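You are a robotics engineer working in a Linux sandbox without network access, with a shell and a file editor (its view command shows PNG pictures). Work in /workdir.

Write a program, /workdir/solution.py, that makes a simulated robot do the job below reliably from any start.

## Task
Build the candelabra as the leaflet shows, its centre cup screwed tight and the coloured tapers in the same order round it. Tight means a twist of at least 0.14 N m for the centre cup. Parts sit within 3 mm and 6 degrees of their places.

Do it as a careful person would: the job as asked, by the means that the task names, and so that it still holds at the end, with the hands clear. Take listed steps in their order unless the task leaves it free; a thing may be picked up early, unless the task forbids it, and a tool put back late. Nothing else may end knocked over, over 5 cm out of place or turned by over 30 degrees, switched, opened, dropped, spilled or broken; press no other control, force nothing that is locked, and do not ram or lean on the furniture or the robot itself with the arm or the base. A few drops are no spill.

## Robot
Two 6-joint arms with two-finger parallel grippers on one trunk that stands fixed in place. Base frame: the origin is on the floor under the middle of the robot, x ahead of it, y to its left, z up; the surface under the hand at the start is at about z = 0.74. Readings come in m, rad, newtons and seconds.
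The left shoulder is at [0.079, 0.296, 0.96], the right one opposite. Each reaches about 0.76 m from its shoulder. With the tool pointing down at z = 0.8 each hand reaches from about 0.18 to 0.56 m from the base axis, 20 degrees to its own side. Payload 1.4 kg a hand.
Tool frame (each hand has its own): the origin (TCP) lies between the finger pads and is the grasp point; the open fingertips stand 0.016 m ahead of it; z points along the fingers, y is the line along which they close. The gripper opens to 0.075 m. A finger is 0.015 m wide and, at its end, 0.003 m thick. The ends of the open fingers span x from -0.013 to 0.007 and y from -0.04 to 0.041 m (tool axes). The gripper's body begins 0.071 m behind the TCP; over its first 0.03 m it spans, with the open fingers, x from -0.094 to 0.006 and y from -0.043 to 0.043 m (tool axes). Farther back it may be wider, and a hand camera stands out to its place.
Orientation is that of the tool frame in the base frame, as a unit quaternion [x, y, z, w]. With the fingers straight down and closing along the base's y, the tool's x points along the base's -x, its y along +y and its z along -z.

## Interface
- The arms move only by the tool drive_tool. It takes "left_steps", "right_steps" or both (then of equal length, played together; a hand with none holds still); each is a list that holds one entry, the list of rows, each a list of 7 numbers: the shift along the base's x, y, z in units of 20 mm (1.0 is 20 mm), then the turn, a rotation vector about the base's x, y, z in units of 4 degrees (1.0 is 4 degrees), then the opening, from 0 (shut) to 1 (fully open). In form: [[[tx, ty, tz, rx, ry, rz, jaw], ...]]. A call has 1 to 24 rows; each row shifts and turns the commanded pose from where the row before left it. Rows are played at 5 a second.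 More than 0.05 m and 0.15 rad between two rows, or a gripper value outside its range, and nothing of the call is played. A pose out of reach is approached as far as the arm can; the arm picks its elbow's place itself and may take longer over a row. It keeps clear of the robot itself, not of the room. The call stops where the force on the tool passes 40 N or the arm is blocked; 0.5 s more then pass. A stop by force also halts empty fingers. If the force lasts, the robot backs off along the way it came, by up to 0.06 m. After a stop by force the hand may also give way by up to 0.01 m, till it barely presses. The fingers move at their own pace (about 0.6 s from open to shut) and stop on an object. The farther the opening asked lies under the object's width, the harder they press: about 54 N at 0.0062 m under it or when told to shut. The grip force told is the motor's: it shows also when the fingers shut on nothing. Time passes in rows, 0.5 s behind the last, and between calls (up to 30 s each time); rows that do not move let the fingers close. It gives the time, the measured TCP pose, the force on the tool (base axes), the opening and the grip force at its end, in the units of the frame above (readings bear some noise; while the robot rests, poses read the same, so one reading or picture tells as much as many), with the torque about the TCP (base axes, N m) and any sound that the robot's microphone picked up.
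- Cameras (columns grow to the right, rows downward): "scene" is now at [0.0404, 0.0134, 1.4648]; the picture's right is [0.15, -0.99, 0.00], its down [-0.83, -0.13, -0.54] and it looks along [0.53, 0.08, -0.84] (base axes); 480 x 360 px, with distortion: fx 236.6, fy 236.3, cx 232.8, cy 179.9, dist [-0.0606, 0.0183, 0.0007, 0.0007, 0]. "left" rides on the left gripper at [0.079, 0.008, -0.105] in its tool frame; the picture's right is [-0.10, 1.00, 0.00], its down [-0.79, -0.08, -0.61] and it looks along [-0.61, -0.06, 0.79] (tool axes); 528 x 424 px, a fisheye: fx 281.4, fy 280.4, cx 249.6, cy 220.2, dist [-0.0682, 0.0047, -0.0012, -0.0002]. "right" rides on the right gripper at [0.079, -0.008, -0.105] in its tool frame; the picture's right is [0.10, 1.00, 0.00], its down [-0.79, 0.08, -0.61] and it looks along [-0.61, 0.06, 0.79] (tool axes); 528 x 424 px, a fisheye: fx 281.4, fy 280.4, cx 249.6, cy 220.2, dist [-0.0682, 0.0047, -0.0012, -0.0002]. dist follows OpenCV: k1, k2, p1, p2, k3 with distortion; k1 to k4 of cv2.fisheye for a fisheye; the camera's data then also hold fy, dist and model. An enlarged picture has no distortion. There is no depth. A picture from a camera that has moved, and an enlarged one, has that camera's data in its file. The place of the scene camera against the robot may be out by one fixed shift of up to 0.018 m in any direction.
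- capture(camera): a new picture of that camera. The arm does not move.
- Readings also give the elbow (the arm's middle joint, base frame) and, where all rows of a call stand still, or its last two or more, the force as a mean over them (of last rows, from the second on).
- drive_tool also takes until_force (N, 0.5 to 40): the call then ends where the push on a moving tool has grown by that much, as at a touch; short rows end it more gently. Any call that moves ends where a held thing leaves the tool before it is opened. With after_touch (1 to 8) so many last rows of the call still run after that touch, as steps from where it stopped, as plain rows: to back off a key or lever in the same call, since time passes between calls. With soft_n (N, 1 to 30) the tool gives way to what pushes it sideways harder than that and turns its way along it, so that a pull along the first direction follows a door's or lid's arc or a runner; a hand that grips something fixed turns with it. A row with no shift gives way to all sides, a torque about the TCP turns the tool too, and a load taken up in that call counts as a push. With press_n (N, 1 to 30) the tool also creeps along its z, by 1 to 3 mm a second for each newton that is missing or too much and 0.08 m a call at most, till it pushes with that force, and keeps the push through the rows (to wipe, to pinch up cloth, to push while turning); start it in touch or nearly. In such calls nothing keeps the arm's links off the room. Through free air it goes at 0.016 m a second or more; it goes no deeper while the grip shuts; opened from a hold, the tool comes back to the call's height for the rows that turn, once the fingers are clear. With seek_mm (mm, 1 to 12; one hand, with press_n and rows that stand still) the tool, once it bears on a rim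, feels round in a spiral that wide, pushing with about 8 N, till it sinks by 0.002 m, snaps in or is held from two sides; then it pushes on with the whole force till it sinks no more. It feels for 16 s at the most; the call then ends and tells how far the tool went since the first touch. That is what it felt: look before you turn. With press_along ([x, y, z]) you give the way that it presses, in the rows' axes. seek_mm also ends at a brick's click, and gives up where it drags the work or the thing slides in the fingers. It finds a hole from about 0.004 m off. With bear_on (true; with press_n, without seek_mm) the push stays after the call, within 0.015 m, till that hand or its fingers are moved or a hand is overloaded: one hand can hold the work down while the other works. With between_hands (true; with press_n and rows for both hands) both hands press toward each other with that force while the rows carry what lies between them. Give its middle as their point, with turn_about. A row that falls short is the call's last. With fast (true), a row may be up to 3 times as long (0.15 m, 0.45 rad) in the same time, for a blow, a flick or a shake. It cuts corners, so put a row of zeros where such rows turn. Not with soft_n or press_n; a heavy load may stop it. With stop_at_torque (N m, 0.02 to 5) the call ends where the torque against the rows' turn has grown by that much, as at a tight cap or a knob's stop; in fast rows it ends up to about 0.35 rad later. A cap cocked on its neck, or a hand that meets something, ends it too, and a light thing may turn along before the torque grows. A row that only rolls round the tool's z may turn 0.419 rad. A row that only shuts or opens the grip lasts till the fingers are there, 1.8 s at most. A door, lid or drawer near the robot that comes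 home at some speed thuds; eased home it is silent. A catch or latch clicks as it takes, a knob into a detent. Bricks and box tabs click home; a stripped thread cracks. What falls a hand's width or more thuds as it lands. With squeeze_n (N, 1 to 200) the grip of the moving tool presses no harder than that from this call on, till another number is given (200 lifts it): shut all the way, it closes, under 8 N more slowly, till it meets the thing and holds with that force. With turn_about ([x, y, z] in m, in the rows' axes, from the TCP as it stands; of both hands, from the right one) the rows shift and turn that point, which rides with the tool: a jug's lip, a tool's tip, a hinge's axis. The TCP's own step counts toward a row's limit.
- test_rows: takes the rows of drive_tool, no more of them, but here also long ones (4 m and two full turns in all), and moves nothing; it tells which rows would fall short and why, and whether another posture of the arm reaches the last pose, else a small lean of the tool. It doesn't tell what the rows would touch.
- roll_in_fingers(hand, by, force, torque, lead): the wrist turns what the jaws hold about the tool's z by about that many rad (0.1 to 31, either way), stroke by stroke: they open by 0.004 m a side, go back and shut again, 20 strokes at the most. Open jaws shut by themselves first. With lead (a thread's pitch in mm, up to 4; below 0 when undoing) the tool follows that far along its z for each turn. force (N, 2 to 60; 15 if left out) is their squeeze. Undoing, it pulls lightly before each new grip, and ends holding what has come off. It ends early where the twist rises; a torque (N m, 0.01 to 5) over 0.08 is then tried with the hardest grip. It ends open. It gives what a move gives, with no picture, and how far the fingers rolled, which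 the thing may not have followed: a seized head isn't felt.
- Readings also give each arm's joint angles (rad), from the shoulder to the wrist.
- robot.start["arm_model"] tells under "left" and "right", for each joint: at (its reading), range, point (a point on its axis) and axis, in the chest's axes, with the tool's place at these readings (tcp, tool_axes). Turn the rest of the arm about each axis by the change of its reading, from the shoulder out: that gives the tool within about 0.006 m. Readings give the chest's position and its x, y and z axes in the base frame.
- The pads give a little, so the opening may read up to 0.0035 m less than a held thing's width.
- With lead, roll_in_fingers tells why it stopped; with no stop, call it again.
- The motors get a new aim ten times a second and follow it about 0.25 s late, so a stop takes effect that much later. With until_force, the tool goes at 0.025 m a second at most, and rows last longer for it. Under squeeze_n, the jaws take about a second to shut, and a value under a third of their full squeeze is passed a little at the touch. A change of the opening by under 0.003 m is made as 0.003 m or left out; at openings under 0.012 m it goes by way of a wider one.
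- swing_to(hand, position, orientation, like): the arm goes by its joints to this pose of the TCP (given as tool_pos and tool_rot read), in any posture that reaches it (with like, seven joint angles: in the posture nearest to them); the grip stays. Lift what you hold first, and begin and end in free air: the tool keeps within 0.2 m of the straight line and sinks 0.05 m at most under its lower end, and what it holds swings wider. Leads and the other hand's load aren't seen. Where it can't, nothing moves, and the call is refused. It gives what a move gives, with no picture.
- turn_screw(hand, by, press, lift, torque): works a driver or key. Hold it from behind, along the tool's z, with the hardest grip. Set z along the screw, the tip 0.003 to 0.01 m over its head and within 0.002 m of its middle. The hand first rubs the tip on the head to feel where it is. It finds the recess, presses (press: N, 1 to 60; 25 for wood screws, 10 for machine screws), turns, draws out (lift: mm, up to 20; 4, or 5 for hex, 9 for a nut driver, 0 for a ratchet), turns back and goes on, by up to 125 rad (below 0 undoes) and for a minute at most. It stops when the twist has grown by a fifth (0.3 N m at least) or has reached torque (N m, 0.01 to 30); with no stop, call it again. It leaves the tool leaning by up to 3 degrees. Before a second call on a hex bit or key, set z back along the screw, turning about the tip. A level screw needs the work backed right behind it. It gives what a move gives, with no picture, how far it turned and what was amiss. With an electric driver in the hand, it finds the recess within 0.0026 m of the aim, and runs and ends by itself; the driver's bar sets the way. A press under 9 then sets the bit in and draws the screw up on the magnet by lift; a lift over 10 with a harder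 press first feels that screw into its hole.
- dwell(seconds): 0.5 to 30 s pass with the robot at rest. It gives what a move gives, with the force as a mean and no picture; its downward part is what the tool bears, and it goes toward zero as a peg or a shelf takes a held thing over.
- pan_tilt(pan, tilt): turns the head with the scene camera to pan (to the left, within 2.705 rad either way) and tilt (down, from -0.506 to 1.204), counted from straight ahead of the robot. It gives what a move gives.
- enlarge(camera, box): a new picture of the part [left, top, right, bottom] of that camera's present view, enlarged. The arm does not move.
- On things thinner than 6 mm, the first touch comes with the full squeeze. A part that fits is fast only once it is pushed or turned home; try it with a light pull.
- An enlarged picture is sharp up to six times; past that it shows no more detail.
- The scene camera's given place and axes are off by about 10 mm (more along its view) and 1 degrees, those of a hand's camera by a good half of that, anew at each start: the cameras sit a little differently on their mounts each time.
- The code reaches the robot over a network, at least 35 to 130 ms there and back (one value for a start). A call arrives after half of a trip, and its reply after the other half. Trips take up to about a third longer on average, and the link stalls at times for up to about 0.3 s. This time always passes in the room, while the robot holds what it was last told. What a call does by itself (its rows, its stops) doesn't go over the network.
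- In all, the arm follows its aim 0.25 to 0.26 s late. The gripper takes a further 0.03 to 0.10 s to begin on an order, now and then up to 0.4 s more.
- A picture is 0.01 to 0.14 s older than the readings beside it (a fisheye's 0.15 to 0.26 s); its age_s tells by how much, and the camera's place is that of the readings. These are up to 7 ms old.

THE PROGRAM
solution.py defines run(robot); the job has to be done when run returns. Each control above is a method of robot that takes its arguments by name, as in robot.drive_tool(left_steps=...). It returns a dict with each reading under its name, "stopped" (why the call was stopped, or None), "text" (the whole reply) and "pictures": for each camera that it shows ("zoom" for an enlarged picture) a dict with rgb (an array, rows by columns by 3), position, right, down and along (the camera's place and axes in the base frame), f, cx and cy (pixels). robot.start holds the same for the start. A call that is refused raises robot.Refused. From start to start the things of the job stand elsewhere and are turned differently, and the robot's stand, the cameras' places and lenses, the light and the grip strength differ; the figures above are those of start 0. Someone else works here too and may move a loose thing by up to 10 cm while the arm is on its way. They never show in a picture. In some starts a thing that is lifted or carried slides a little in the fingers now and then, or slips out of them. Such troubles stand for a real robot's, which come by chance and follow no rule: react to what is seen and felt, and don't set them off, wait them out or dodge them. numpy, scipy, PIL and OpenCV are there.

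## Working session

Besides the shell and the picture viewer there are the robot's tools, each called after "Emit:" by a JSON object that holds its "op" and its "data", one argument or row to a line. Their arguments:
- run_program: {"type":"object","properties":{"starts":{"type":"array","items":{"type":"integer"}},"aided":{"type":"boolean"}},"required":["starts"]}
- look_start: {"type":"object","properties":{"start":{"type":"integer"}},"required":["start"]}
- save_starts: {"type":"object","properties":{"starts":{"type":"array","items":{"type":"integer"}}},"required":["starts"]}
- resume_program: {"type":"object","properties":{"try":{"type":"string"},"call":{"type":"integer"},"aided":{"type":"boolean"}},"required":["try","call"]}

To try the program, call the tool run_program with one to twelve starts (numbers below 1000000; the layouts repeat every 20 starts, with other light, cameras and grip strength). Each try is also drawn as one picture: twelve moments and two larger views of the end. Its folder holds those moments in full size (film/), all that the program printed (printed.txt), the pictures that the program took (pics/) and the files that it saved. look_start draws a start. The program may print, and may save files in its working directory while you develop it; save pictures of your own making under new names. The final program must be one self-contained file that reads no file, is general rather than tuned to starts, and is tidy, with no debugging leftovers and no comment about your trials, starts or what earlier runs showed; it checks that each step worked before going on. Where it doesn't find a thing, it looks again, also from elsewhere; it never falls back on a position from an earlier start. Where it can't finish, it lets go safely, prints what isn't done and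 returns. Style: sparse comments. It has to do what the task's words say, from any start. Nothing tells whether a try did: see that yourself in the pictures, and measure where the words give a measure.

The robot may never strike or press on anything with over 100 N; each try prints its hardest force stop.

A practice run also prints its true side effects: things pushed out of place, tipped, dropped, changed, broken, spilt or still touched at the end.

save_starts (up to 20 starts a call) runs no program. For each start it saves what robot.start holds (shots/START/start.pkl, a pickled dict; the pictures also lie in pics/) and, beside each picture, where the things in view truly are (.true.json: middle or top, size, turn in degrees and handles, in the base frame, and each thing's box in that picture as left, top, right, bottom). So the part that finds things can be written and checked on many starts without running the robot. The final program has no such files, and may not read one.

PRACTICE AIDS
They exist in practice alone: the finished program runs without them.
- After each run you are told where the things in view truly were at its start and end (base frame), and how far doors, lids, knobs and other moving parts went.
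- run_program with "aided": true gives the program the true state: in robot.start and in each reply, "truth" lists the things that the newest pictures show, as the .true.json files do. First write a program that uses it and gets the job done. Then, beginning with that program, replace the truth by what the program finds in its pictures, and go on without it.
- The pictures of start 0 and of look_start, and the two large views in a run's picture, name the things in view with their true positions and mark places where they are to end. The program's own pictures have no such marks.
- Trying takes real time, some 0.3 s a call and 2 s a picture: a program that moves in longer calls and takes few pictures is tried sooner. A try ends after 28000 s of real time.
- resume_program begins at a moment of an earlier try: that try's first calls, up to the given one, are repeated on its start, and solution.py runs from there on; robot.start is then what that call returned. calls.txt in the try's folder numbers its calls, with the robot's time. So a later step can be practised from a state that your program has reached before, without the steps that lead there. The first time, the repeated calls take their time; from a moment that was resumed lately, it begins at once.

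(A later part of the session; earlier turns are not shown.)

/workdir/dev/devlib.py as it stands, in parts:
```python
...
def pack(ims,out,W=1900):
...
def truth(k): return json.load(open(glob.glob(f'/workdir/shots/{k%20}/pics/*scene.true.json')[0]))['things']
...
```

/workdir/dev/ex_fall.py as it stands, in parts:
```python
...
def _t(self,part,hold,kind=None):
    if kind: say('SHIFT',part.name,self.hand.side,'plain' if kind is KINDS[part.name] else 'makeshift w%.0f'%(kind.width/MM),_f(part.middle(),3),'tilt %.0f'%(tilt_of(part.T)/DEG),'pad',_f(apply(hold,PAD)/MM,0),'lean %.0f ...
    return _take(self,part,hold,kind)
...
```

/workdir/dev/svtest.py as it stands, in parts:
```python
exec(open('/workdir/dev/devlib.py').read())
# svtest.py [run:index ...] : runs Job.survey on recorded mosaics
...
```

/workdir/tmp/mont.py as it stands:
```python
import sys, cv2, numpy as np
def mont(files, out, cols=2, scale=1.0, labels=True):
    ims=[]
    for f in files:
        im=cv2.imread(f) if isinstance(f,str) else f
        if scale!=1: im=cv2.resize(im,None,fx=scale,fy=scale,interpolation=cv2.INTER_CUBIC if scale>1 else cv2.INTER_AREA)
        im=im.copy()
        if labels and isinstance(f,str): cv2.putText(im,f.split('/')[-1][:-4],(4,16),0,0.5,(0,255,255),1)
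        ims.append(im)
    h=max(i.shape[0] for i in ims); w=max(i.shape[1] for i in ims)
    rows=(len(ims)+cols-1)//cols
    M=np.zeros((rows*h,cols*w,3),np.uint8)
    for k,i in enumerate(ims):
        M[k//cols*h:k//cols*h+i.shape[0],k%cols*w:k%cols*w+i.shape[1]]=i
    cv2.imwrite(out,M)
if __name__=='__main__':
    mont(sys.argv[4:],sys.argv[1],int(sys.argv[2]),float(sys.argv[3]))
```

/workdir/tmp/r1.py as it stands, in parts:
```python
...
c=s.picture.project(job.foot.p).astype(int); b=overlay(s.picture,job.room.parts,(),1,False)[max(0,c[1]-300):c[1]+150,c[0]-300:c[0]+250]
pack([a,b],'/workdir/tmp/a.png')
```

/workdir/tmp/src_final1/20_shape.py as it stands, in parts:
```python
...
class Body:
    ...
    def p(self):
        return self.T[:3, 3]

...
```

Emit:
{"op": "run_program", "data": {
  "starts": [85,88,89,90,91,92,93,94,95,96,97,80]
}}

```text
start 85: the program ran to its end; ended at 2107 s after 1049 calls; force stops 0; side effects: none; picture: runs/028_start85/film.png
truly, at the start (base frame, m): candelabra foot middle [0.459, 0.15, 0.794], turned -16.0 degrees; candelabra arm middle [0.335, 0.514, 0.78], turned 91.0 degrees; candelabra arm middle [0.527, 0.338, 0.759], turned 117.0 degrees; candelabra arm middle [0.439, 0.516, 0.78], turned 91.0 degrees; candelabra arm middle [0.491, 0.516, 0.78], turned 91.0 degrees; candelabra arm middle [0.543, 0.517, 0.78], turned 91.0 degrees; drip dish middle [0.334, 0.003, 0.754], turned -64.0 degrees; blue taper middle [0.56, -0.115, 0.807], turned -90.0 degrees; drip dish middle [0.329, -0.085, 0.754], turned 90.0 degrees; teal taper middle [0.5, -0.047, 0.807], turned -90.0 degrees; drip dish middle [0.34, -0.2, 0.754], turned -90.0 degrees; yellow taper middle [0.56, -0.183, 0.807], turned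 -90.0 degrees; drip dish middle [0.425, -0.03, 0.754], turned -90.0 degrees; orange taper middle [0.5, -0.183, 0.807], turned -90.0 degrees; drip dish middle [0.425, -0.115, 0.754], turned -90.0 degrees; pink taper middle [0.56, -0.047, 0.807], turned -90.0 degrees
truly, at the end (base frame, m): candelabra foot middle [0.347, 0.163, 0.794], turned -15.0 degrees; candelabra arm middle [0.365, 0.232, 0.839], turned 75.0 degrees; candelabra arm middle [0.291, 0.119, 0.839], turned -141.0 degrees; candelabra arm middle [0.372, 0.097, 0.839], turned -69.0 degrees; candelabra arm middle [0.287, 0.202, 0.839], turned 147.0 degrees; candelabra arm middle [0.418, 0.167, 0.839], turned 3.0 degrees; drip dish middle [0.456, 0.169, 0.858], turned -165.0 degrees; blue taper middle [0.543, -0.097, 0.822], turned -92.0 degrees; drip dish middle [0.262, 0.095, 0.858], turned -156.0 degrees; teal taper middle [0.261, 0.094, 0.909], turned -5.0 degrees; drip dish middle [0.385, 0.061, 0.858], turned -25.0 degrees; yellow taper middle [0.509, -0.12, 0.774], turned -86.0 degrees; drip dish middle [0.375, 0.268, 0.858], turned 147.0 degrees; orange taper middle [0.457, 0.168, 0.909], turned 4.0 degrees; drip dish middle [0.256, 0.224, 0.858], turned 34.0 degrees; pink taper middle [0.376, 0.27, 0.909], turned -152.0 degrees
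Not done: blue not in place, yellow not in place

start 88: the program ran to its end; ended at 2000 s after 1073 calls; force stops 0; side effects: none; picture: runs/028_start88/film.png
truly, at the start (base frame, m): candelabra foot middle [0.525, 0.138, 0.794], turned -108.0 degrees; candelabra arm middle [0.265, 0.424, 0.753], turned 66.0 degrees; candelabra arm middle [0.406, 0.41, 0.78], turned 99.0 degrees; candelabra arm middle [0.458, 0.418, 0.78], turned 99.0 degrees; candelabra arm middle [0.509, 0.426, 0.78], turned 99.0 degrees; candelabra arm middle [0.561, 0.433, 0.78], turned 99.0 degrees; drip dish middle [0.33, -0.148, 0.754], turned -87.0 degrees; blue taper middle [0.554, -0.221, 0.807], turned -87.0 degrees; drip dish middle [0.335, -0.233, 0.754], turned -87.0 degrees; teal taper middle [0.491, -0.156, 0.807], turned -87.0 degrees; drip dish middle [0.339, -0.318, 0.754], turned -87.0 degrees; yellow taper middle [0.558, -0.289, 0.807], turned -87.0 degrees; drip dish middle [0.415, -0.143, 0.754], turned -87.0 degrees; orange taper middle [0.498, -0.292, 0.807], turned -87.0 degrees; drip dish middle [0.419, -0.228, 0.754], turned -87.0 degrees; pink taper middle [0.55, -0.153, 0.807], turned -87.0 degrees
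truly, at the end (base frame, m): candelabra foot middle [0.351, 0.082, 0.794], turned -119.0 degrees; candelabra arm middle [0.28, 0.073, 0.839], turned -173.0 degrees; candelabra arm middle [0.337, 0.012, 0.839], turned -101.0 degrees; candelabra arm middle [0.403, 0.13, 0.839], turned 43.0 degrees; candelabra arm middle [0.321, 0.146, 0.839], turned 115.0 degrees; candelabra arm middle [0.413, 0.047, 0.839], turned -29.0 degrees; drip dish middle [0.244, 0.07, 0.858], turned 6.0 degrees; blue taper middle [0.608, -0.22, 0.763], turned -91.0 degrees; drip dish middle [0.351, 0.081, 0.887], turned -18.0 degrees; teal taper middle [0.432, 0.156, 0.909], turned 120.0 degrees; drip dish middle [0.305, 0.181, 0.858], turned 40.0 degrees; yellow taper middle [0.304, 0.182, 0.909], turned -35.0 degrees; drip dish middle [0.432, 0.156, 0.858], turned -148.0 degrees; orange taper middle [0.241, 0.069, 0.909], turned -8.0 degrees; drip dish middle [0.33, -0.026, 0.858], turned 99.0 degrees; pink taper middle [0.33, -0.026, 0.909], turned 11.0 degrees
Not done: blue not in place

start 89: the program ran to its end; ended at 1809 s after 889 calls; force stops 0; side effects: none; picture: runs/028_start89/film.png
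truly, at the start (base frame, m): candelabra foot middle [0.442, 0.15, 0.794], turned 177.0 degrees; candelabra arm middle [0.357, 0.332, 0.759], turned 93.0 degrees; candelabra arm middle [0.386, 0.481, 0.78], turned 97.0 degrees; candelabra arm middle [0.437, 0.488, 0.78], turned 97.0 degrees; candelabra arm middle [0.489, 0.494, 0.78], turned 97.0 degrees; candelabra arm middle [0.541, 0.5, 0.78], turned 97.0 degrees; drip dish middle [0.34, -0.08, 0.754], turned -90.0 degrees; blue taper middle [0.56, -0.165, 0.807], turned -90.0 degrees; drip dish middle [0.34, -0.165, 0.754], turned -90.0 degrees; teal taper middle [0.5, -0.097, 0.807], turned -90.0 degrees; drip dish middle [0.33, -0.272, 0.754], turned -121.0 degrees; yellow taper middle [0.56, -0.233, 0.807], turned -90.0 degrees; drip dish middle [0.431, -0.052, 0.754], turned -178.0 degrees; orange taper middle [0.5, -0.233, 0.807], turned -90.0 degrees; drip dish middle [0.425, -0.165, 0.754], turned -90.0 degrees; pink taper middle [0.56, -0.097, 0.807], turned -90.0 degrees
truly, at the end (base frame, m): candelabra foot middle [0.359, 0.119, 0.794], turned 177.0 degrees; candelabra arm middle [0.405, 0.175, 0.839], turned 51.0 degrees; candelabra arm middle [0.291, 0.101, 0.839], turned -165.0 degrees; candelabra arm middle [0.356, 0.048, 0.839], turned -93.0 degrees; candelabra arm middle [0.321, 0.179, 0.839], turned 123.0 degrees; candelabra arm middle [0.426, 0.094, 0.839], turned -21.0 degrees; drip dish middle [0.354, 0.01, 0.858], turned -94.0 degrees; blue taper middle [0.462, 0.08, 0.909], turned -51.0 degrees; drip dish middle [0.254, 0.092, 0.858], turned 30.0 degrees; teal taper middle [0.453, -0.067, 0.806], turned -94.0 degrees; drip dish middle [0.461, 0.08, 0.858], turned -145.0 degrees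; yellow taper middle [0.528, -0.192, 0.774], turned -135.0 degrees; drip dish middle [0.428, 0.204, 0.858], turned 59.0 degrees; orange taper middle [0.252, 0.092, 0.909], turned 48.0 degrees; drip dish middle [0.36, 0.12, 0.887], turned 6.0 degrees; pink taper middle [0.354, 0.009, 0.909], turned -78.0 degrees
Not done: teal not in place, yellow not in place

start 90: the program did not end by itself; ended at 1410 s after 887 calls; force stops 0; side effects: none; picture: runs/028_start90/film.png
truly, at the start (base frame, m): candelabra foot middle [0.504, 0.072, 0.794], turned -59.0 degrees; candelabra arm middle [0.312, 0.412, 0.759], turned 94.0 degrees; candelabra arm middle [0.393, 0.407, 0.78], turned 90.0 degrees; candelabra arm middle [0.445, 0.407, 0.78], turned 90.0 degrees; candelabra arm middle [0.497, 0.407, 0.78], turned 90.0 degrees; candelabra arm middle [0.601, 0.267, 0.765], turned -101.0 degrees; drip dish middle [0.329, -0.099, 0.754], turned -56.0 degrees; blue taper middle [0.548, -0.222, 0.807], turned -92.0 degrees; drip dish middle [0.328, -0.214, 0.754], turned -92.0 degrees; teal taper middle [0.49, -0.152, 0.807], turned -92.0 degrees; drip dish middle [0.329, -0.316, 0.754], turned -131.0 degrees; yellow taper middle [0.545, -0.29, 0.807], turned -92.0 degrees; drip dish middle [0.416, -0.132, 0.754], turned -92.0 degrees; orange taper middle [0.485, -0.288, 0.807], turned -92.0 degrees; drip dish middle [0.413, -0.217, 0.754], turned -92.0 degrees; pink taper middle [0.55, -0.154, 0.807], turned -92.0 degrees
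truly, at the end (base frame, m): candelabra foot middle [0.332, 0.053, 0.794], turned -58.0 degrees; candelabra arm middle [0.392, 0.091, 0.839], turned 32.0 degrees; candelabra arm middle [0.305, -0.013, 0.839], turned -112.0 degrees; candelabra arm middle [0.386, 0.007, 0.839], turned -40.0 degrees; candelabra arm middle [0.315, 0.122, 0.839], turned 104.0 degrees; candelabra arm middle [0.261, 0.058, 0.839], turned 176.0 degrees; drip dish middle [0.306, 0.159, 0.858], turned -102.0 degrees; blue taper middle [0.404, -0.174, 0.759], turned -92.0 degrees; drip dish middle [0.29, -0.048, 0.858], turned -133.0 degrees; teal taper middle [0.488, -0.022, 0.751], turned 7.0 degrees; drip dish middle [0.223, 0.06, 0.858], turned -95.0 degrees; yellow taper middle [0.305, 0.16, 0.909], turned -30.0 degrees; drip dish middle [0.425, 0.111, 0.858], turned -168.0 degrees; orange taper middle [0.222, 0.061, 0.909], turned 12.0 degrees; drip dish middle [0.416, -0.016, 0.858], turned 83.0 degrees; pink taper middle [0.487, -0.203, 0.774], turned -26.0 degrees

start 91: the program ran to its end; ended at 2158 s after 1109 calls; force stops 0; side effects: none; picture: runs/028_start91/film.png
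truly, at the start (base frame, m): candelabra foot middle [0.514, 0.079, 0.794], turned 34.0 degrees; candelabra arm middle [0.4, 0.48, 0.78], turned 74.0 degrees; candelabra arm middle [0.45, 0.466, 0.78], turned 74.0 degrees; candelabra arm middle [0.5, 0.451, 0.78], turned 74.0 degrees; candelabra arm middle [0.55, 0.436, 0.78], turned 74.0 degrees; candelabra arm middle [0.6, 0.422, 0.78], turned 74.0 degrees; drip dish middle [0.385, -0.105, 0.754], turned -64.0 degrees; blue taper middle [0.605, -0.218, 0.807], turned -92.0 degrees; drip dish middle [0.386, -0.21, 0.754], turned -92.0 degrees; teal taper middle [0.548, -0.148, 0.807], turned -92.0 degrees; drip dish middle [0.419, -0.343, 0.753], turned 31.0 degrees; yellow taper middle [0.603, -0.286, 0.807], turned -92.0 degrees; drip dish middle [0.474, -0.128, 0.754], turned -92.0 degrees; orange taper middle [0.543, -0.284, 0.807], turned -92.0 degrees; drip dish middle [0.462, -0.204, 0.754], turned 72.0 degrees; pink taper middle [0.608, -0.15, 0.807], turned -92.0 degrees
truly, at the end (base frame, m): candelabra foot middle [0.414, 0.096, 0.794], turned 35.0 degrees; candelabra arm middle [0.457, 0.152, 0.839], turned 53.0 degrees; candelabra arm middle [0.412, 0.024, 0.839], turned -91.0 degrees; candelabra arm middle [0.346, 0.075, 0.839], turned -163.0 degrees; candelabra arm middle [0.373, 0.154, 0.839], turned 125.0 degrees; candelabra arm middle [0.481, 0.072, 0.839], turned -19.0 degrees; drip dish middle [0.479, 0.183, 0.858], turned -22.0 degrees; blue taper middle [0.617, -0.269, 0.774], turned -166.0 degrees; drip dish middle [0.309, 0.063, 0.858], turned -53.0 degrees; teal taper middle [0.48, 0.184, 0.909], turned -177.0 degrees; drip dish middle [0.35, 0.185, 0.858], turned 134.0 degrees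; yellow taper middle [0.35, 0.186, 0.909], turned -40.0 degrees; drip dish middle [0.517, 0.06, 0.858], turned -123.0 degrees; orange taper middle [0.308, 0.063, 0.909], turned -41.0 degrees; drip dish middle [0.414, 0.096, 0.887], turned 118.0 degrees; pink taper middle [0.412, -0.015, 0.909], turned -45.0 degrees
Not done: blue not in place

start 92: the program ran to its end; ended at 1508 s after 971 calls; force stops 0; side effects: none; picture: runs/028_start92/film.png
truly, at the start (base frame, m): candelabra foot middle [0.483, -0.03, 0.794], turned -76.0 degrees; candelabra arm middle [0.321, 0.357, 0.753], turned -44.0 degrees; candelabra arm middle [0.471, 0.359, 0.78], turned 89.0 degrees; candelabra arm middle [0.523, 0.358, 0.78], turned 89.0 degrees; candelabra arm middle [0.575, 0.357, 0.78], turned 89.0 degrees; candelabra arm middle [0.627, 0.355, 0.78], turned 89.0 degrees; drip dish middle [0.383, -0.184, 0.753], turned 39.0 degrees; blue taper middle [0.61, -0.315, 0.807], turned -90.0 degrees; drip dish middle [0.39, -0.315, 0.754], turned -90.0 degrees; teal taper middle [0.55, -0.247, 0.807], turned -90.0 degrees; drip dish middle [0.393, -0.421, 0.754], turned 55.0 degrees; yellow taper middle [0.61, -0.383, 0.807], turned -90.0 degrees; drip dish middle [0.542, -0.181, 0.752], turned 166.0 degrees; orange taper middle [0.55, -0.383, 0.807], turned -90.0 degrees; drip dish middle [0.475, -0.315, 0.754], turned -90.0 degrees; pink taper middle [0.61, -0.247, 0.807], turned -90.0 degrees
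truly, at the end (base frame, m): candelabra foot middle [0.393, 0.066, 0.794], turned -46.0 degrees; candelabra arm middle [0.381, -0.005, 0.839], turned -100.0 degrees; candelabra arm middle [0.456, 0.032, 0.839], turned -28.0 degrees; candelabra arm middle [0.323, 0.055, 0.839], turned -172.0 degrees; candelabra arm middle [0.444, 0.115, 0.839], turned 44.0 degrees; candelabra arm middle [0.362, 0.13, 0.839], turned 116.0 degrees; drip dish middle [0.345, 0.164, 0.858], turned 33.0 degrees; blue taper middle [0.584, -0.307, 0.775], turned -179.0 degrees; drip dish middle [0.49, 0.015, 0.858], turned -18.0 degrees; teal taper middle [0.491, 0.015, 0.909], turned 68.0 degrees; drip dish middle [0.285, 0.05, 0.858], turned -159.0 degrees; yellow taper middle [0.663, -0.385, 0.763], turned -96.0 degrees; drip dish middle [0.393, 0.066, 0.887], turned 137.0 degrees; orange taper middle [0.344, 0.165, 0.909], turned -18.0 degrees; drip dish middle [0.471, 0.141, 0.858], turned -39.0 degrees; pink taper middle [0.284, 0.049, 0.909], turned -20.0 degrees
Not done: yellow not in place, blue not in place

start 93: the program ran to its end; ended at 2313 s after 1102 calls; force stops 0; side effects: none; picture: runs/028_start93/film.png
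truly, at the start (base frame, m): candelabra foot middle [0.469, 0.126, 0.794], turned 169.0 degrees; candelabra arm middle [0.307, 0.452, 0.78], turned 89.0 degrees; candelabra arm middle [0.359, 0.451, 0.78], turned 89.0 degrees; candelabra arm middle [0.411, 0.45, 0.78], turned 89.0 degrees; candelabra arm middle [0.53, 0.52, 0.758], turned -99.0 degrees; candelabra arm middle [0.591, 0.297, 0.765], turned 76.0 degrees; drip dish middle [0.348, -0.052, 0.754], turned 179.0 degrees; blue taper middle [0.556, -0.168, 0.807], turned -91.0 degrees; drip dish middle [0.336, -0.165, 0.754], turned -91.0 degrees; teal taper middle [0.497, -0.099, 0.807], turned -91.0 degrees; drip dish middle [0.332, -0.269, 0.754], turned -145.0 degrees; yellow taper middle [0.555, -0.236, 0.807], turned -91.0 degrees; drip dish middle [0.422, -0.081, 0.754], turned -91.0 degrees; orange taper middle [0.495, -0.235, 0.807], turned -91.0 degrees; drip dish middle [0.425, -0.206, 0.754], turned -95.0 degrees; pink taper middle [0.557, -0.1, 0.807], turned -91.0 degrees
truly, at the end (base frame, m): candelabra foot middle [0.327, 0.12, 0.794], turned -69.0 degrees; candelabra arm middle [0.258, 0.138, 0.839], turned 165.0 degrees; candelabra arm middle [0.288, 0.06, 0.839], turned -123.0 degrees; candelabra arm middle [0.324, 0.191, 0.839], turned 93.0 degrees; candelabra arm middle [0.372, 0.064, 0.839], turned -51.0 degrees; candelabra arm middle [0.394, 0.145, 0.839], turned 21.0 degrees; drip dish middle [0.321, 0.228, 0.858], turned -89.0 degrees; blue taper middle [0.43, 0.159, 0.909], turned 6.0 degrees; drip dish middle [0.222, 0.149, 0.858], turned 28.0 degrees; teal taper middle [0.322, 0.23, 0.909], turned -138.0 degrees; drip dish middle [0.397, 0.035, 0.858], turned -83.0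 degrees; yellow taper middle [0.614, -0.13, 0.762], turned 61.0 degrees; drip dish middle [0.268, 0.028, 0.858], turned 9.0 degrees; orange taper middle [0.407, -0.165, 0.759], turned -89.0 degrees; drip dish middle [0.327, 0.12, 0.887], turned -10.0 degrees; pink taper middle [0.397, 0.034, 0.909], turned -111.0 degrees
Not done: yellow not in place, orange not in place

start 94: the program ran to its end; ended at 1665 s after 900 calls; force stops 0; side effects: none; picture: runs/028_start94/film.png
truly, at the start (base frame, m): candelabra foot middle [0.506, 0.02, 0.794], turned 127.0 degrees; candelabra arm middle [0.357, 0.354, 0.759], turned -26.0 degrees; candelabra arm middle [0.435, 0.354, 0.78], turned 85.0 degrees; candelabra arm middle [0.487, 0.35, 0.78], turned 85.0 degrees; candelabra arm middle [0.538, 0.345, 0.78], turned 85.0 degrees; candelabra arm middle [0.671, 0.319, 0.753], turned -116.0 degrees; drip dish middle [0.378, -0.257, 0.754], turned -88.0 degrees; blue taper middle [0.601, -0.333, 0.807], turned -88.0 degrees; drip dish middle [0.381, -0.342, 0.754], turned -88.0 degrees; teal taper middle [0.538, -0.267, 0.807], turned -88.0 degrees; drip dish middle [0.385, -0.427, 0.754], turned -88.0 degrees; yellow taper middle [0.604, -0.401, 0.807], turned -88.0 degrees; drip dish middle [0.511, -0.203, 0.752], turned -146.0 degrees; orange taper middle [0.544, -0.403, 0.807], turned -88.0 degrees; drip dish middle [0.466, -0.338, 0.754], turned -88.0 degrees; pink taper middle [0.598, -0.265, 0.807], turned -88.0 degrees
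truly, at the end (base frame, m): candelabra foot middle [0.409, 0.089, 0.794], turned 25.0 degrees; candelabra arm middle [0.339, 0.081, 0.839], turned -173.0 degrees; candelabra arm middle [0.462, 0.137, 0.839], turned 42.0 degrees; candelabra arm middle [0.38, 0.154, 0.839], turned 114.0 degrees; candelabra arm middle [0.395, 0.019, 0.839], turned -101.0 degrees; candelabra arm middle [0.472, 0.054, 0.839], turned -30.0 degrees; drip dish middle [0.49, 0.162, 0.858], turned -94.0 degrees; blue taper middle [0.566, -0.319, 0.775], turned -15.0 degrees; drip dish middle [0.388, -0.017, 0.858], turned -45.0 degrees; teal taper middle [0.716, -0.031, 0.751], turned -125.0 degrees; drip dish middle [0.365, 0.188, 0.858], turned -22.0 degrees; yellow taper middle [0.556, -0.411, 0.774], turned -83.0 degrees; drip dish middle [0.301, 0.076, 0.858], turned -171.0 degrees; orange taper middle [0.364, 0.189, 0.909], turned -35.0 degrees; drip dish middle [0.409, 0.088, 0.887], turned -18.0 degrees; pink taper middle [0.3, 0.076, 0.909], turned -39.0 degrees
Not done: blue not in place, teal not in place, yellow not in place

start 95: the program ran to its end; ended at 1159 s after 754 calls; force stops 0; side effects: none; picture: runs/028_start95/film.png
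truly, at the start (base frame, m): candelabra foot middle [0.486, 0.073, 0.794], turned 27.0 degrees; candelabra arm middle [0.336, 0.362, 0.78], turned 87.0 degrees; candelabra arm middle [0.388, 0.359, 0.78], turned 87.0 degrees; candelabra arm middle [0.44, 0.356, 0.78], turned 87.0 degrees; candelabra arm middle [0.492, 0.353, 0.78], turned 87.0 degrees; candelabra arm middle [0.544, 0.35, 0.78], turned 87.0 degrees; drip dish middle [0.326, -0.194, 0.754], turned -89.0 degrees; blue taper middle [0.548, -0.275, 0.807], turned -89.0 degrees; drip dish middle [0.328, -0.279, 0.754], turned -89.0 degrees; teal taper middle [0.487, -0.208, 0.807], turned -89.0 degrees; drip dish middle [0.329, -0.364, 0.754], turned -89.0 degrees; yellow taper middle [0.549, -0.343, 0.807], turned -89.0 degrees; drip dish middle [0.411, -0.193, 0.754], turned -89.0 degrees; orange taper middle [0.489, -0.344, 0.807], turned -89.0 degrees; drip dish middle [0.413, -0.278, 0.754], turned -89.0 degrees; pink taper middle [0.546, -0.207, 0.807], turned -89.0 degrees
truly, at the end (base frame, m): candelabra foot middle [0.355, 0.072, 0.794], turned 5.0 degrees; candelabra arm middle [0.402, 0.019, 0.839], turned -49.0 degrees; candelabra arm middle [0.349, 0.143, 0.839], turned 95.0 degrees; candelabra arm middle [0.286, 0.088, 0.839], turned 167.0 degrees; candelabra arm middle [0.319, 0.011, 0.839], turned -121.0 degrees; candelabra arm middle [0.421, 0.1, 0.839], turned 23.0 degrees; drip dish middle [0.346, 0.181, 0.858], turned -129.0 degrees; blue taper middle [0.548, -0.275, 0.807], turned -89.0 degrees; drip dish middle [0.301, -0.022, 0.858], turned -17.0 degrees; teal taper middle [0.487, -0.208, 0.807], turned -89.0 degrees; drip dish middle [0.25, 0.097, 0.858], turned 18.0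 degrees; yellow taper middle [0.549, -0.343, 0.807], turned -89.0 degrees; drip dish middle [0.455, 0.115, 0.858], turned -140.0 degrees; orange taper middle [0.489, -0.344, 0.807], turned -89.0 degrees; drip dish middle [0.427, -0.01, 0.858], turned -53.0 degrees; pink taper middle [0.546, -0.207, 0.807], turned -89.0 degrees
Not done: white not in place, yellow not in place, orange not in place, pink not

start 96: the program ran to its end; ended at 2150 s after 1118 calls; force stops 0; side effects: none; picture: runs/028_start96/film.png
truly, at the start (base frame, m): candelabra foot middle [0.491, 0.184, 0.794], turned 61.0 degrees; candelabra arm middle [0.384, 0.364, 0.758], turned -110.0 degrees; candelabra arm middle [0.443, 0.507, 0.78], turned 90.0 degrees; candelabra arm middle [0.495, 0.507, 0.78], turned 90.0 degrees; candelabra arm middle [0.547, 0.507, 0.78], turned 90.0 degrees; candelabra arm middle [0.661, 0.53, 0.765], turned 99.0 degrees; drip dish middle [0.39, -0.03, 0.754], turned -90.0 degrees; blue taper middle [0.61, -0.115, 0.807], turned -90.0 degrees; drip dish middle [0.39, -0.115, 0.754], turned -90.0 degrees; teal taper middle [0.55, -0.047, 0.807], turned -90.0 degrees; drip dish middle [0.575, -0.247, 0.753], turned -165.0 degrees; yellow taper middle [0.61, -0.183, 0.807], turned -90.0 degrees; drip dish middle [0.475, -0.03, 0.754], turned -90.0 degrees; orange taper middle [0.55, -0.183, 0.807], turned -90.0 degrees; drip dish middle [0.475, -0.115, 0.754], turned -90.0 degrees; pink taper middle [0.61, -0.047, 0.807], turned -90.0 degrees
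truly, at the end (base frame, m): candelabra foot middle [0.408, 0.174, 0.794], turned 65.0 degrees; candelabra arm middle [0.442, 0.111, 0.839], turned -61.0 degrees; candelabra arm middle [0.417, 0.245, 0.839], turned 83.0 degrees; candelabra arm middle [0.343, 0.205, 0.839], turned 155.0 degrees; candelabra arm middle [0.478, 0.187, 0.839], turned 11.0 degrees; candelabra arm middle [0.358, 0.122, 0.839], turned -133.0 degrees; drip dish middle [0.423, 0.282, 0.858], turned 144.0 degrees; blue taper middle [0.496, -0.102, 0.766], turned -111.0 degrees; drip dish middle [0.31, 0.22, 0.858], turned -118.0 degrees; teal taper middle [0.536, 0.13, 0.75], turned 57.0 degrees; drip dish middle [0.461, 0.079, 0.858], turned 173.0 degrees; yellow taper middle [0.308, 0.222, 0.909], turned -25.0 degrees; drip dish middle [0.515, 0.194, 0.858], turned -154.0 degrees; orange taper middle [0.331, 0.095, 0.909], turned -74.0 degrees; drip dish middle [0.407, 0.175, 0.887], turned -28.0 degrees; pink taper middle [0.409, -0.334, 0.751], turned -28.0 degrees
Not done: teal not in place, pink not in place, blue not in place

start 97: the program did not end by itself; ended at 1269 s after 811 calls; force stops 0; side effects: none; picture: runs/028_start97/film.png
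truly, at the start (base frame, m): candelabra foot middle [0.523, 0.034, 0.794], turned 36.0 degrees; candelabra arm middle [0.342, 0.238, 0.76], turned 86.0 degrees; candelabra arm middle [0.357, 0.392, 0.78], turned 86.0 degrees; candelabra arm middle [0.409, 0.388, 0.78], turned 86.0 degrees; candelabra arm middle [0.461, 0.385, 0.78], turned 86.0 degrees; candelabra arm middle [0.609, 0.338, 0.765], turned 109.0 degrees; drip dish middle [0.34, -0.152, 0.754], turned -172.0 degrees; blue taper middle [0.557, -0.27, 0.807], turned -92.0 degrees; drip dish middle [0.338, -0.262, 0.754], turned -92.0 degrees; teal taper middle [0.5, -0.2, 0.807], turned -92.0 degrees; drip dish middle [0.327, -0.391, 0.753], turned 49.0 degrees; yellow taper middle [0.555, -0.338, 0.807], turned -92.0 degrees; drip dish middle [0.426, -0.18, 0.754], turned -92.0 degrees; orange taper middle [0.495, -0.335, 0.807], turned -92.0 degrees; drip dish middle [0.423, -0.265, 0.754], turned -92.0 degrees; pink taper middle [0.56, -0.202, 0.807], turned -92.0 degrees
truly, at the end (base frame, m): candelabra foot middle [0.363, 0.051, 0.794], turned 40.0 degrees; candelabra arm middle [0.368, -0.02, 0.839], turned -86.0 degrees; candelabra arm middle [0.297, 0.024, 0.839], turned -158.0 degrees; candelabra arm middle [0.317, 0.106, 0.839], turned 130.0 degrees; candelabra arm middle [0.401, 0.111, 0.839], turned 58.0 degrees; candelabra arm middle [0.432, 0.033, 0.839], turned -14.0 degrees; drip dish middle [0.421, 0.143, 0.858], turned 132.0 degrees; blue taper middle [0.531, -0.223, 0.822], turned -82.0 degrees; drip dish middle [0.363, 0.051, 0.887], turned -19.0 degrees; teal taper middle [0.371, -0.059, 0.909], turned -102.0 degrees; drip dish middle [0.468, 0.025, 0.858], turned -163.0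 degrees; yellow taper middle [0.47, 0.024, 0.909], turned -59.0 degrees; drip dish middle [0.262, 0.011, 0.858], turned 8.0 degrees; orange taper middle [0.495, -0.274, 0.774], turned -71.0 degrees; drip dish middle [0.37, -0.058, 0.858], turned 99.0 degrees; pink taper middle [0.504, -0.068, 0.751], turned 0.0 degrees

start 80: the program ran to its end; ended at 2143 s after 1153 calls; force stops 0; side effects: none; picture: runs/028_start80/film.png
truly, at the start (base frame, m): candelabra foot middle [0.446, 0.162, 0.794], turned 50.0 degrees; candelabra arm middle [0.351, 0.454, 0.78], turned 98.0 degrees; candelabra arm middle [0.402, 0.462, 0.78], turned 98.0 degrees; candelabra arm middle [0.454, 0.469, 0.78], turned 98.0 degrees; candelabra arm middle [0.505, 0.477, 0.78], turned 98.0 degrees; candelabra arm middle [0.557, 0.484, 0.78], turned 98.0 degrees; drip dish middle [0.34, -0.047, 0.754], turned 91.0 degrees; blue taper middle [0.56, -0.165, 0.807], turned -90.0 degrees; drip dish middle [0.326, -0.139, 0.754], turned -1.0 degrees; teal taper middle [0.5, -0.097, 0.807], turned -90.0 degrees; drip dish middle [0.505, -0.298, 0.752], turned 149.0 degrees; yellow taper middle [0.56, -0.233, 0.807], turned -90.0 degrees; drip dish middle [0.447, -0.03, 0.752], turned -70.0 degrees; orange taper middle [0.5, -0.233, 0.807], turned -90.0 degrees; drip dish middle [0.425, -0.165, 0.754], turned -90.0 degrees; pink taper middle [0.56, -0.097, 0.807], turned -90.0 degrees
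truly, at the end (base frame, m): candelabra foot middle [0.359, 0.152, 0.794], turned 39.0 degrees; candelabra arm middle [0.397, 0.212, 0.839], turned 57.0 degrees; candelabra arm middle [0.363, 0.081, 0.839], turned -86.0 degrees; candelabra arm middle [0.313, 0.207, 0.839], turned 129.0 degrees; candelabra arm middle [0.428, 0.134, 0.839], turned -15.0 degrees; candelabra arm middle [0.292, 0.126, 0.839], turned -158.0 degrees; drip dish middle [0.416, 0.243, 0.858], turned -34.0 degrees; blue taper middle [0.465, 0.124, 0.909], turned -44.0 degrees; drip dish middle [0.29, 0.235, 0.858], turned -22.0 degrees; teal taper middle [0.418, 0.244, 0.909], turned -93.0 degrees; drip dish middle [0.257, 0.113, 0.858], turned -159.0 degrees; yellow taper middle [0.627, -0.163, 0.751], turned -16.0 degrees; drip dish middle [0.464, 0.125, 0.858], turned -43.0 degrees; orange taper middle [0.41, -0.169, 0.759], turned -90.0 degrees; drip dish middle [0.358, 0.152, 0.887], turned 1.0 degrees; pink taper middle [0.365, 0.042, 0.909], turned -72.0 degrees
Not done: yellow not in place, orange not in place
```

```bash
cd /workdir; for s in 90 97; do tail -12 runs/028_start$s/log.txt | cut -c1-200; done; for d in runs/028_start*; do echo "== $d"; grep -E "^(FALL|SHIFT|LAY|PRINT)|scan True|RESULT (centre|white|blue|pink|teal|yellow|orange)" $d/log.txt | sed -E 's/ call [0-9]+//; s/PRINT Trouble: //; s/ +mount RESULT ([a-z ]+) (ok|CROOKED).*/+\1 \2/; s/makeshift/mk/; s/ pad.*//; s/the //g' | grep -v "staged fall" | cut -c1-70 | uniq -c | sed -E 's/^ +1 //; s/^ +//' | tr '\n' ';' | cut -c1-1500; echo; done
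```

```text
   route 1 nodes
   #873 drive_tool t=1367.6 r n=16 F=[-1.2 -1.0 0.6] w=42.3  
LOOK #874 LOST pink moved [0.0 0.0 0.0] [0.0 0.0 0.0] pi0.11/152 bo0.68/168 te0.59/129 ar0.00/0 ar0.00/0 2.2s
PRINT Trouble: the pink is not where it was expected. call 874
   route 1 nodes
   #875 drive_tool t=1378.8 r n=16 F=[0.6 -0.1 -0.1] w=42.3  
   #876 pan_tilt t=1380.3 l n=0 F=[0.7 -0.2 -0.2] w=73.1  
   #877 capture t=0.0 l n=0 F=[] w=0.0  
SURVEY call 886 found 19 members 15 foot [0.319 0.034 0.740] 104  8s ['yellow', 'orange', 'pink', 'blue', 'teal']
   next_move right pink at [0.493 -0.167 0.785] tilt 97 lean 60 -> [0.278 -0.066 0.853]
>> take pink   call 886
   route 1 nodes
PRINT Trouble: no hand can take the blue. call 795
   #796 pan_tilt t=1236.9 l n=0 F=[0.1 -0.4 0.3] w=72.9  
   #797 capture t=0.0 l n=0 F=[] w=0.0  
SURVEY call 803 found 17 members 15 foot [0.354 0.055 0.740] -14  6s ['yellow', 'orange', 'pink', 'blue', 'teal']
   next_move none
PRINT Trouble: no hand can take the blue. call 803
SURVEY call 809 found 17 members 15 foot [0.354 0.055 0.740] -14  6s ['yellow', 'orange', 'pink', 'blue', 'teal']
   next_move none
SHIFT blue right makeshift w20 [0.643 -0.457 0.766] tilt 71 pad [-2 1 90] lean 42
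>> take blue   call 809
   route 1 nodes
   #810 drive_tool t=1269.2 r n=18 F=[-2.5 0.1 -0.1] w=31.1  
== runs/028_start80
+centre cup ok;FALL dish [0.433 -0.029 0.873];FALL white [0.470 -0.171 0.890];SHIFT white right mk w20 [0.403 -0.172 0.761] tilt 88;LAY [0.330 -0.468 0.740] tilt 0;no white was found.;+white ok;FALL yellow [0.597 -0.223 0.856];+blue ok;FALL orange [0.465 -0.165 0.862];+pink ok;FALL teal [0.450 -0.069 0.845];+teal ok;SHIFT yellow right mk w20 [0.627 -0.238 0.753] tilt 87;yellow is not where it was expected.;13 no yellow was found.;PRINT Not done: yellow not in place, orange not in place;

== runs/028_start85
SHIFT arm left plain [0.510 0.340 0.763] tilt 52;LAY [0.476 0.220 0.746] tilt 90;SHIFT arm left plain [0.511 0.183 0.755] tilt 92;LAY [0.393 0.310 0.754] tilt 60;+centre cup ok;FALL dish [0.415 -0.254 0.875];FALL white [0.434 -0.097 0.870];SHIFT white right mk w20 [0.405 -0.149 0.762] tilt 96;LAY [0.360 -0.274 0.740] tilt 0;+white ok;FALL blue [0.535 -0.093 0.853];fingers did not close on blue.;+orange ok;FALL yellow [0.562 -0.111 0.865];+teal ok;FALL pink [0.529 -0.030 0.849];2 pink is not where it was expected.;+pink ok;blue is not where it was expected.;no hand can take blue.;SHIFT blue right mk w20 [0.580 -0.462 0.776] tilt 59;2 blue is not where it was expected.;2 no hand can take blue.;3 blue is not where it was expected.;5 no hand can take blue.;PRINT Not done: blue not in place, yellow not in place;

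== runs/028_start88
arm does not go in.;+centre cup ok;FALL dish [0.423 -0.174 0.870];FALL white [0.419 -0.189 0.850];+white ok;FALL teal [0.516 -0.094 0.822];+yellow ok;FALL blue [0.562 -0.226 0.890];+orange ok;FALL pink [0.514 -0.106 0.823];arm is not where it was expected.;+pink ok;SHIFT teal right mk w20 [0.502 -0.033 0.753] tilt 93;LAY [0.325 -0.506 0.750] tilt 90;teal is not where it was expected.;blue is not where it was expected.;SHIFT teal right mk w20 [0.299 -0.540 0.750] tilt 92;LAY [0.424 -0.144 0.758] tilt 90;+teal ok;no hand can take blue.;blue is not where it was expected.;4 no hand can take blue.;blue is not where it was expected.;2 no hand can take blue.;blue is not where it was expected.;5 right hand can't reach there.;PRINT Not done: blue not in place;

== runs/028_start89
+centre cup ok;FALL dish [0.435 -0.175 0.875];dish is not where it was expected.;FALL white [0.443 -0.143 0.879];+white ok;FALL yellow [0.567 -0.239 0.857];+blue ok;FALL orange [0.465 -0.144 0.821];+orange ok;+pink ok;FALL teal [0.462 -0.074 0.841];SHIFT teal right plain [0.469 -0.075 0.789] tilt 115;teal is not where it was expected.;SHIFT teal right mk w20 [0.469 -0.075 0.789] tilt 115;teal is not where it was expected.;SHIFT teal right mk w20 [0.472 -0.075 0.788] tilt 115;teal is not where it was expected.;SHIFT teal right mk w20 [0.472 -0.075 0.789] tilt 115;teal is not where it was expected.;SHIFT teal right mk w20 [0.473 -0.075 0.789] tilt 115;teal is not where it was expected.;SHIFT teal right mk w20 [0.468 -0.073 0.788] tilt 114;fingers did not close on teal.;SHIFT teal right mk w20 [0.468 -0.073 0.788] tilt 114;teal is not where it was expected.;SHIFT teal right mk w20 [0.468 -0.073 0.788] tilt 114;teal is not where it was expected.;SHIFT teal right mk w20 [0.469 -0.074 0.789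] tilt 115;teal is not where it was expected.;SHIFT teal right mk w20 [0.469 -0.075 0.789] tilt 115;teal is not where it was expected.;SHIFT teal right mk w20 [0.469 -0.075 0.789] tilt 115;teal is not where it was expected.;SHIFT teal right plain [0.472 -0.075 0.789] tilt 115;teal is not where it was expected.;SHIFT teal right mk w20 [0.473 -0.075 0.789] tilt 115;teal is not where it was expected.;PRINT Not done: teal not in place, yellow not in place;

== runs/028_start90
foot is not where it was expected.;+centre cup ok;FALL dish [0.383 -0.125 0.869];FALL white [0.466 -0.213 0.892];+white ok;FALL teal [0.483 -0.099 0.831];+yellow ok;FALL blue [0.464 -0.187 0.846];+orange ok;FALL pink [0.500 -0.153 0.842];8 pink is not where it was expected.;fingers did not close on pink.;2 pink is not where it was expected.;

== runs/028_start91
+centre cup ok;FALL dish [0.451 -0.258 0.824];left arm was stopped: stopped in row 6 (left hand): held thing left to;FALL white [0.487 -0.189 0.873];+white ok;FALL blue [0.598 -0.199 0.850];+yellow ok;FALL pink [0.558 -0.076 0.861];+orange ok;blue is not where it was expected.;FALL teal [0.557 -0.095 0.833];+teal ok;pink lies otherwise than it seemed.;SHIFT pink left mk w20 [0.589 -0.099 0.755] tilt 66;pink is not where it was expected.;SHIFT pink right mk w20 [0.618 -0.062 0.750] tilt 91;LAY [0.410 -0.388 0.750] tilt 90;+pink ok;no hand can take blue.;blue is not where it was expected.;SHIFT blue right mk w20 [0.616 -0.498 0.763] tilt 110;blue lies otherwise than it seemed.;no hand can take blue.;SHIFT blue right mk w20 [0.613 -0.499 0.764] tilt 110;blue is not where it was expected.;2 no hand can take blue.;SHIFT blue right mk w20 [0.696 -0.420 0.756] tilt 83;right hand can't reach there.;no hand can take blue.;blue is not where it was expected.;SHIFT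 blue right mk w20 [0.617 -0.499 0.762] tilt 109;blue is not where it was expected.;2 no hand can take blue.;SHIFT blue right mk w20 [0.612 -0.500 0.763] tilt 110;blue lies otherwise than it seemed.;PRINT Not done: blue not in place;

== runs/028_start92
left arm was stopped: stopped in row 6 (left hand): held thing left to;+centre cup ok;FALL dish [0.451 -0.374 0.846];dish does not go in.;FALL white [0.505 -0.351 0.887];+white ok;FALL yellow [0.604 -0.396 0.856];+orange ok;FALL teal [0.556 -0.160 0.836];+pink ok;FALL blue [0.583 -0.257 0.819];teal lies otherwise than it seemed.;+teal ok;SHIFT blue right mk w20 [0.693 -0.526 0.768] tilt 124;blue is not where it was expected.;6 no hand can take blue.;blue is not where it was expected.;6 no hand can take blue.;PRINT Not done: yellow not in place, blue not in place;

== runs/028_start93
SHIFT arm left mk w7 [0.533 0.522 0.757] tilt 90;LAY [0.425 0.611 0.746] tilt 90;+centre cup ok;FALL dish [0.390 -0.201 0.825];FALL white [0.418 -0.137 0.861];+white ok;FALL teal [0.496 -0.046 0.837];+blue ok;FALL yellow [0.523 -0.144 0.838];+pink ok;FALL orange [0.475 -0.158 0.817];+teal ok;14 no yellow was found.;PRINT Not done: yellow not in place, orange not in place;

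== runs/028_start94
SHIFT arm left mk w37 [0.677 0.311 0.753] tilt 92;LAY [0.428 0.556 0.746] tilt 90;SHIFT arm left plain [0.430 0.508 0.752] tilt 91;LAY [0.451 -0.047 0.754] tilt 60;+centre cup ok;FALL dish [0.492 -0.456 0.875];FALL white [0.511 -0.339 0.883];+white ok;FALL yellow [0.623 -0.409 0.852];+orange ok;FALL teal [0.547 -0.174 0.823];fingers did not close on teal.;2 no way was found for left hand.;+pink ok;FALL blue [0.594 -0.263 0.813];2 no hand can take blue.;SHIFT blue right mk w20 [0.662 -0.547 0.760] tilt 106;fingers did not close on blue.;blue is not where it was expected.;no hand can take blue.;SHIFT blue right mk w20 [0.652 -0.580 0.768] tilt 118;blue is not where it was expected.;SHIFT blue right mk w20 [0.651 -0.579 0.769] tilt 117;blue lies otherwise than it seemed.;SHIFT blue right mk w20 [0.644 -0.558 0.766] tilt 126;blue is not where it was expected.;4 no hand can take blue.;blue is not where it was expected.;PRINT Not done: blue not in place, teal not in place, yellow not in pl;

== runs/028_start95
+centre cup ok;dish can't be put in as it is held.;FALL dish [0.419 -0.166 0.875];FALL white [0.439 -0.256 0.887];13 white is not where it was expected.;PRINT Not done: white not in place, yellow not in place, orange not in;

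== runs/028_start96
SHIFT arm left plain [0.661 0.533 0.765] tilt 12;LAY [0.356 0.073 0.754] tilt 60;arm does not go in.;+centre cup ok;FALL dish [0.397 0.012 0.868];dish is not where it was expected.;FALL white [0.524 -0.117 0.890];SHIFT white left mk w20 [0.459 -0.101 0.761] tilt 88;LAY [0.409 0.635 0.740] tilt 0;2 white is not where it was expected.;SHIFT white right mk w20 [0.374 -0.169 0.780] tilt 127;white is not where it was expected.;SHIFT white right mk w20 [0.375 -0.168 0.779] tilt 124;white is not where it was expected.;white lies otherwise than it seemed.;+white ok;FALL blue [0.565 -0.121 0.847];+yellow ok;FALL pink [0.589 0.017 0.885];+orange ok;FALL teal [0.548 0.005 0.840];2 no hand can take blue.;SHIFT blue right mk w20 [0.626 -0.387 0.784] tilt 47;blue is not where it was expected.;SHIFT pink left mk w20 [0.597 0.085 0.756] tilt 97;left hand can't reach there.;SHIFT blue right mk w20 [0.626 -0.387 0.784] tilt 46;fingers did not close on blue.;6 no hand can take blue.;SHIFT pink right mk w20 [0.598 0.086 0.756] tilt 97;LAY [0.387 -0.386 0.750] tilt 90;no hand can take blue.;PRINT Not done: teal not in place, pink not in place, blue not in plac;

== runs/028_start97
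SHIFT arm left mk w37 [0.332 0.241 0.763] tilt 69;LAY [0.308 0.508 0.754] tilt 60;+centre cup ok;FALL dish [0.427 -0.364 0.873];FALL white [0.420 -0.269 0.872];+white ok;FALL orange [0.431 -0.288 0.831];+yellow ok;FALL pink [0.498 -0.127 0.838];+teal ok;FALL blue [0.523 -0.215 0.833];2 no hand can take blue.;SHIFT blue right mk w20 [0.642 -0.457 0.767] tilt 71;blue is not where it was expected.;no hand can take blue.;SHIFT blue right mk w20 [0.642 -0.457 0.768] tilt 70;2 blue is not where it was expected.;3 no hand can take blue.;SHIFT blue right mk w20 [0.643 -0.457 0.766] tilt 71;
```

```bash
cd /workdir && tail -3 runs/028_start90/printed.txt runs/028_start97/printed.txt; ls -la --time-style=full-iso runs/028_start*/log.txt runs/028_start*/looks.pkl | cut -c30-140; cat > tmp/v1.py <<'E'
exec(open('/workdir/dev/devlib.py').read())
ims=[]
for d in sorted(glob.glob('/workdir/runs/028_start*')):
    r=d.split('/')[-1]; f=sorted(glob.glob(d+'/m*.png'))
    L=open(d+'/log.txt').read().split('\n'); last=max(i for i,l in enumerate(L) if l.startswith('FALL')); c=int([l for l in L[last:] if l.startswith('SURVEY')][0].split()[2])
    im=cv2.imread([x for x in f if int(x[-8:-4])<=c][-1]); H,W=im.shape[:2]
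    k=int(r[-2:]); t=truth(k); p=np.array([x['middle'] for x in t if 'taper' in x['name']]).mean(0)
    u=int(W*0.51-(p[1]-.05)*1000); a=im[150:520,max(0,u-200):u+170].copy(); cv2.putText(a,r[-2:],(3,14),0,.5,(0,0,255),2); ims.append(a)
pack(ims,'/workdir/tmp/a.png',1500)
E
python3 tmp/v1.py
```

```text
146 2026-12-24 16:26:17.306338440 +0000 runs/028_start80/log.txt
444 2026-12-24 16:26:17.298338440 +0000 runs/028_start80/looks.pkl
114 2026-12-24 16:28:48.638344823 +0000 runs/028_start85/log.txt
439 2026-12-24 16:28:48.634344823 +0000 runs/028_start85/looks.pkl
441 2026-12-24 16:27:07.898340574 +0000 runs/028_start88/log.txt
119 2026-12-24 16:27:07.898340574 +0000 runs/028_start88/looks.pkl
427 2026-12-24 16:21:58.406327520 +0000 runs/028_start89/log.txt
410 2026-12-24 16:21:58.406327520 +0000 runs/028_start89/looks.pkl
914 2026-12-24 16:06:28.050288279 +0000 runs/028_start90/log.txt
351 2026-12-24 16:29:12.338345823 +0000 runs/028_start91/log.txt
986 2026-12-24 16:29:12.334345823 +0000 runs/028_start91/looks.pkl
826 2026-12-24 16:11:43.878301601 +0000 runs/028_start92/log.txt
791 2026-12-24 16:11:43.878301601 +0000 runs/028_start92/looks.pkl
264 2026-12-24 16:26:53.102339950 +0000 runs/028_start93/log.txt
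742 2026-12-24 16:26:53.102339950 +0000 runs/028_start93/looks.pkl
809 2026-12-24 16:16:56.738314796 +0000 runs/028_start94/log.txt
841 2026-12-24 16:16:56.738314796 +0000 runs/028_start94/looks.pkl
690 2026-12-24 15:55:58.634261732 +0000 runs/028_start95/log.txt
488 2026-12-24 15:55:58.634261732 +0000 runs/028_start95/looks.pkl
325 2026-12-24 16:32:22.614353848 +0000 runs/028_start96/log.txt
719 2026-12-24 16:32:22.614353848 +0000 runs/028_start96/looks.pkl
657 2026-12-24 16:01:37.682276032 +0000 runs/028_start97/log.txttail: option used in invalid context -- 3
Traceback (most recent call last):
  File "/workdir/tmp/v1.py", line 7, in <module>
    k=int(r[-2:]); t=truth(k); p=np.array([x['middle'] for x in t if 'taper' in x['name']]).mean(0)
                                           ~^^^^^^^^^^
KeyError: 'middle'
```

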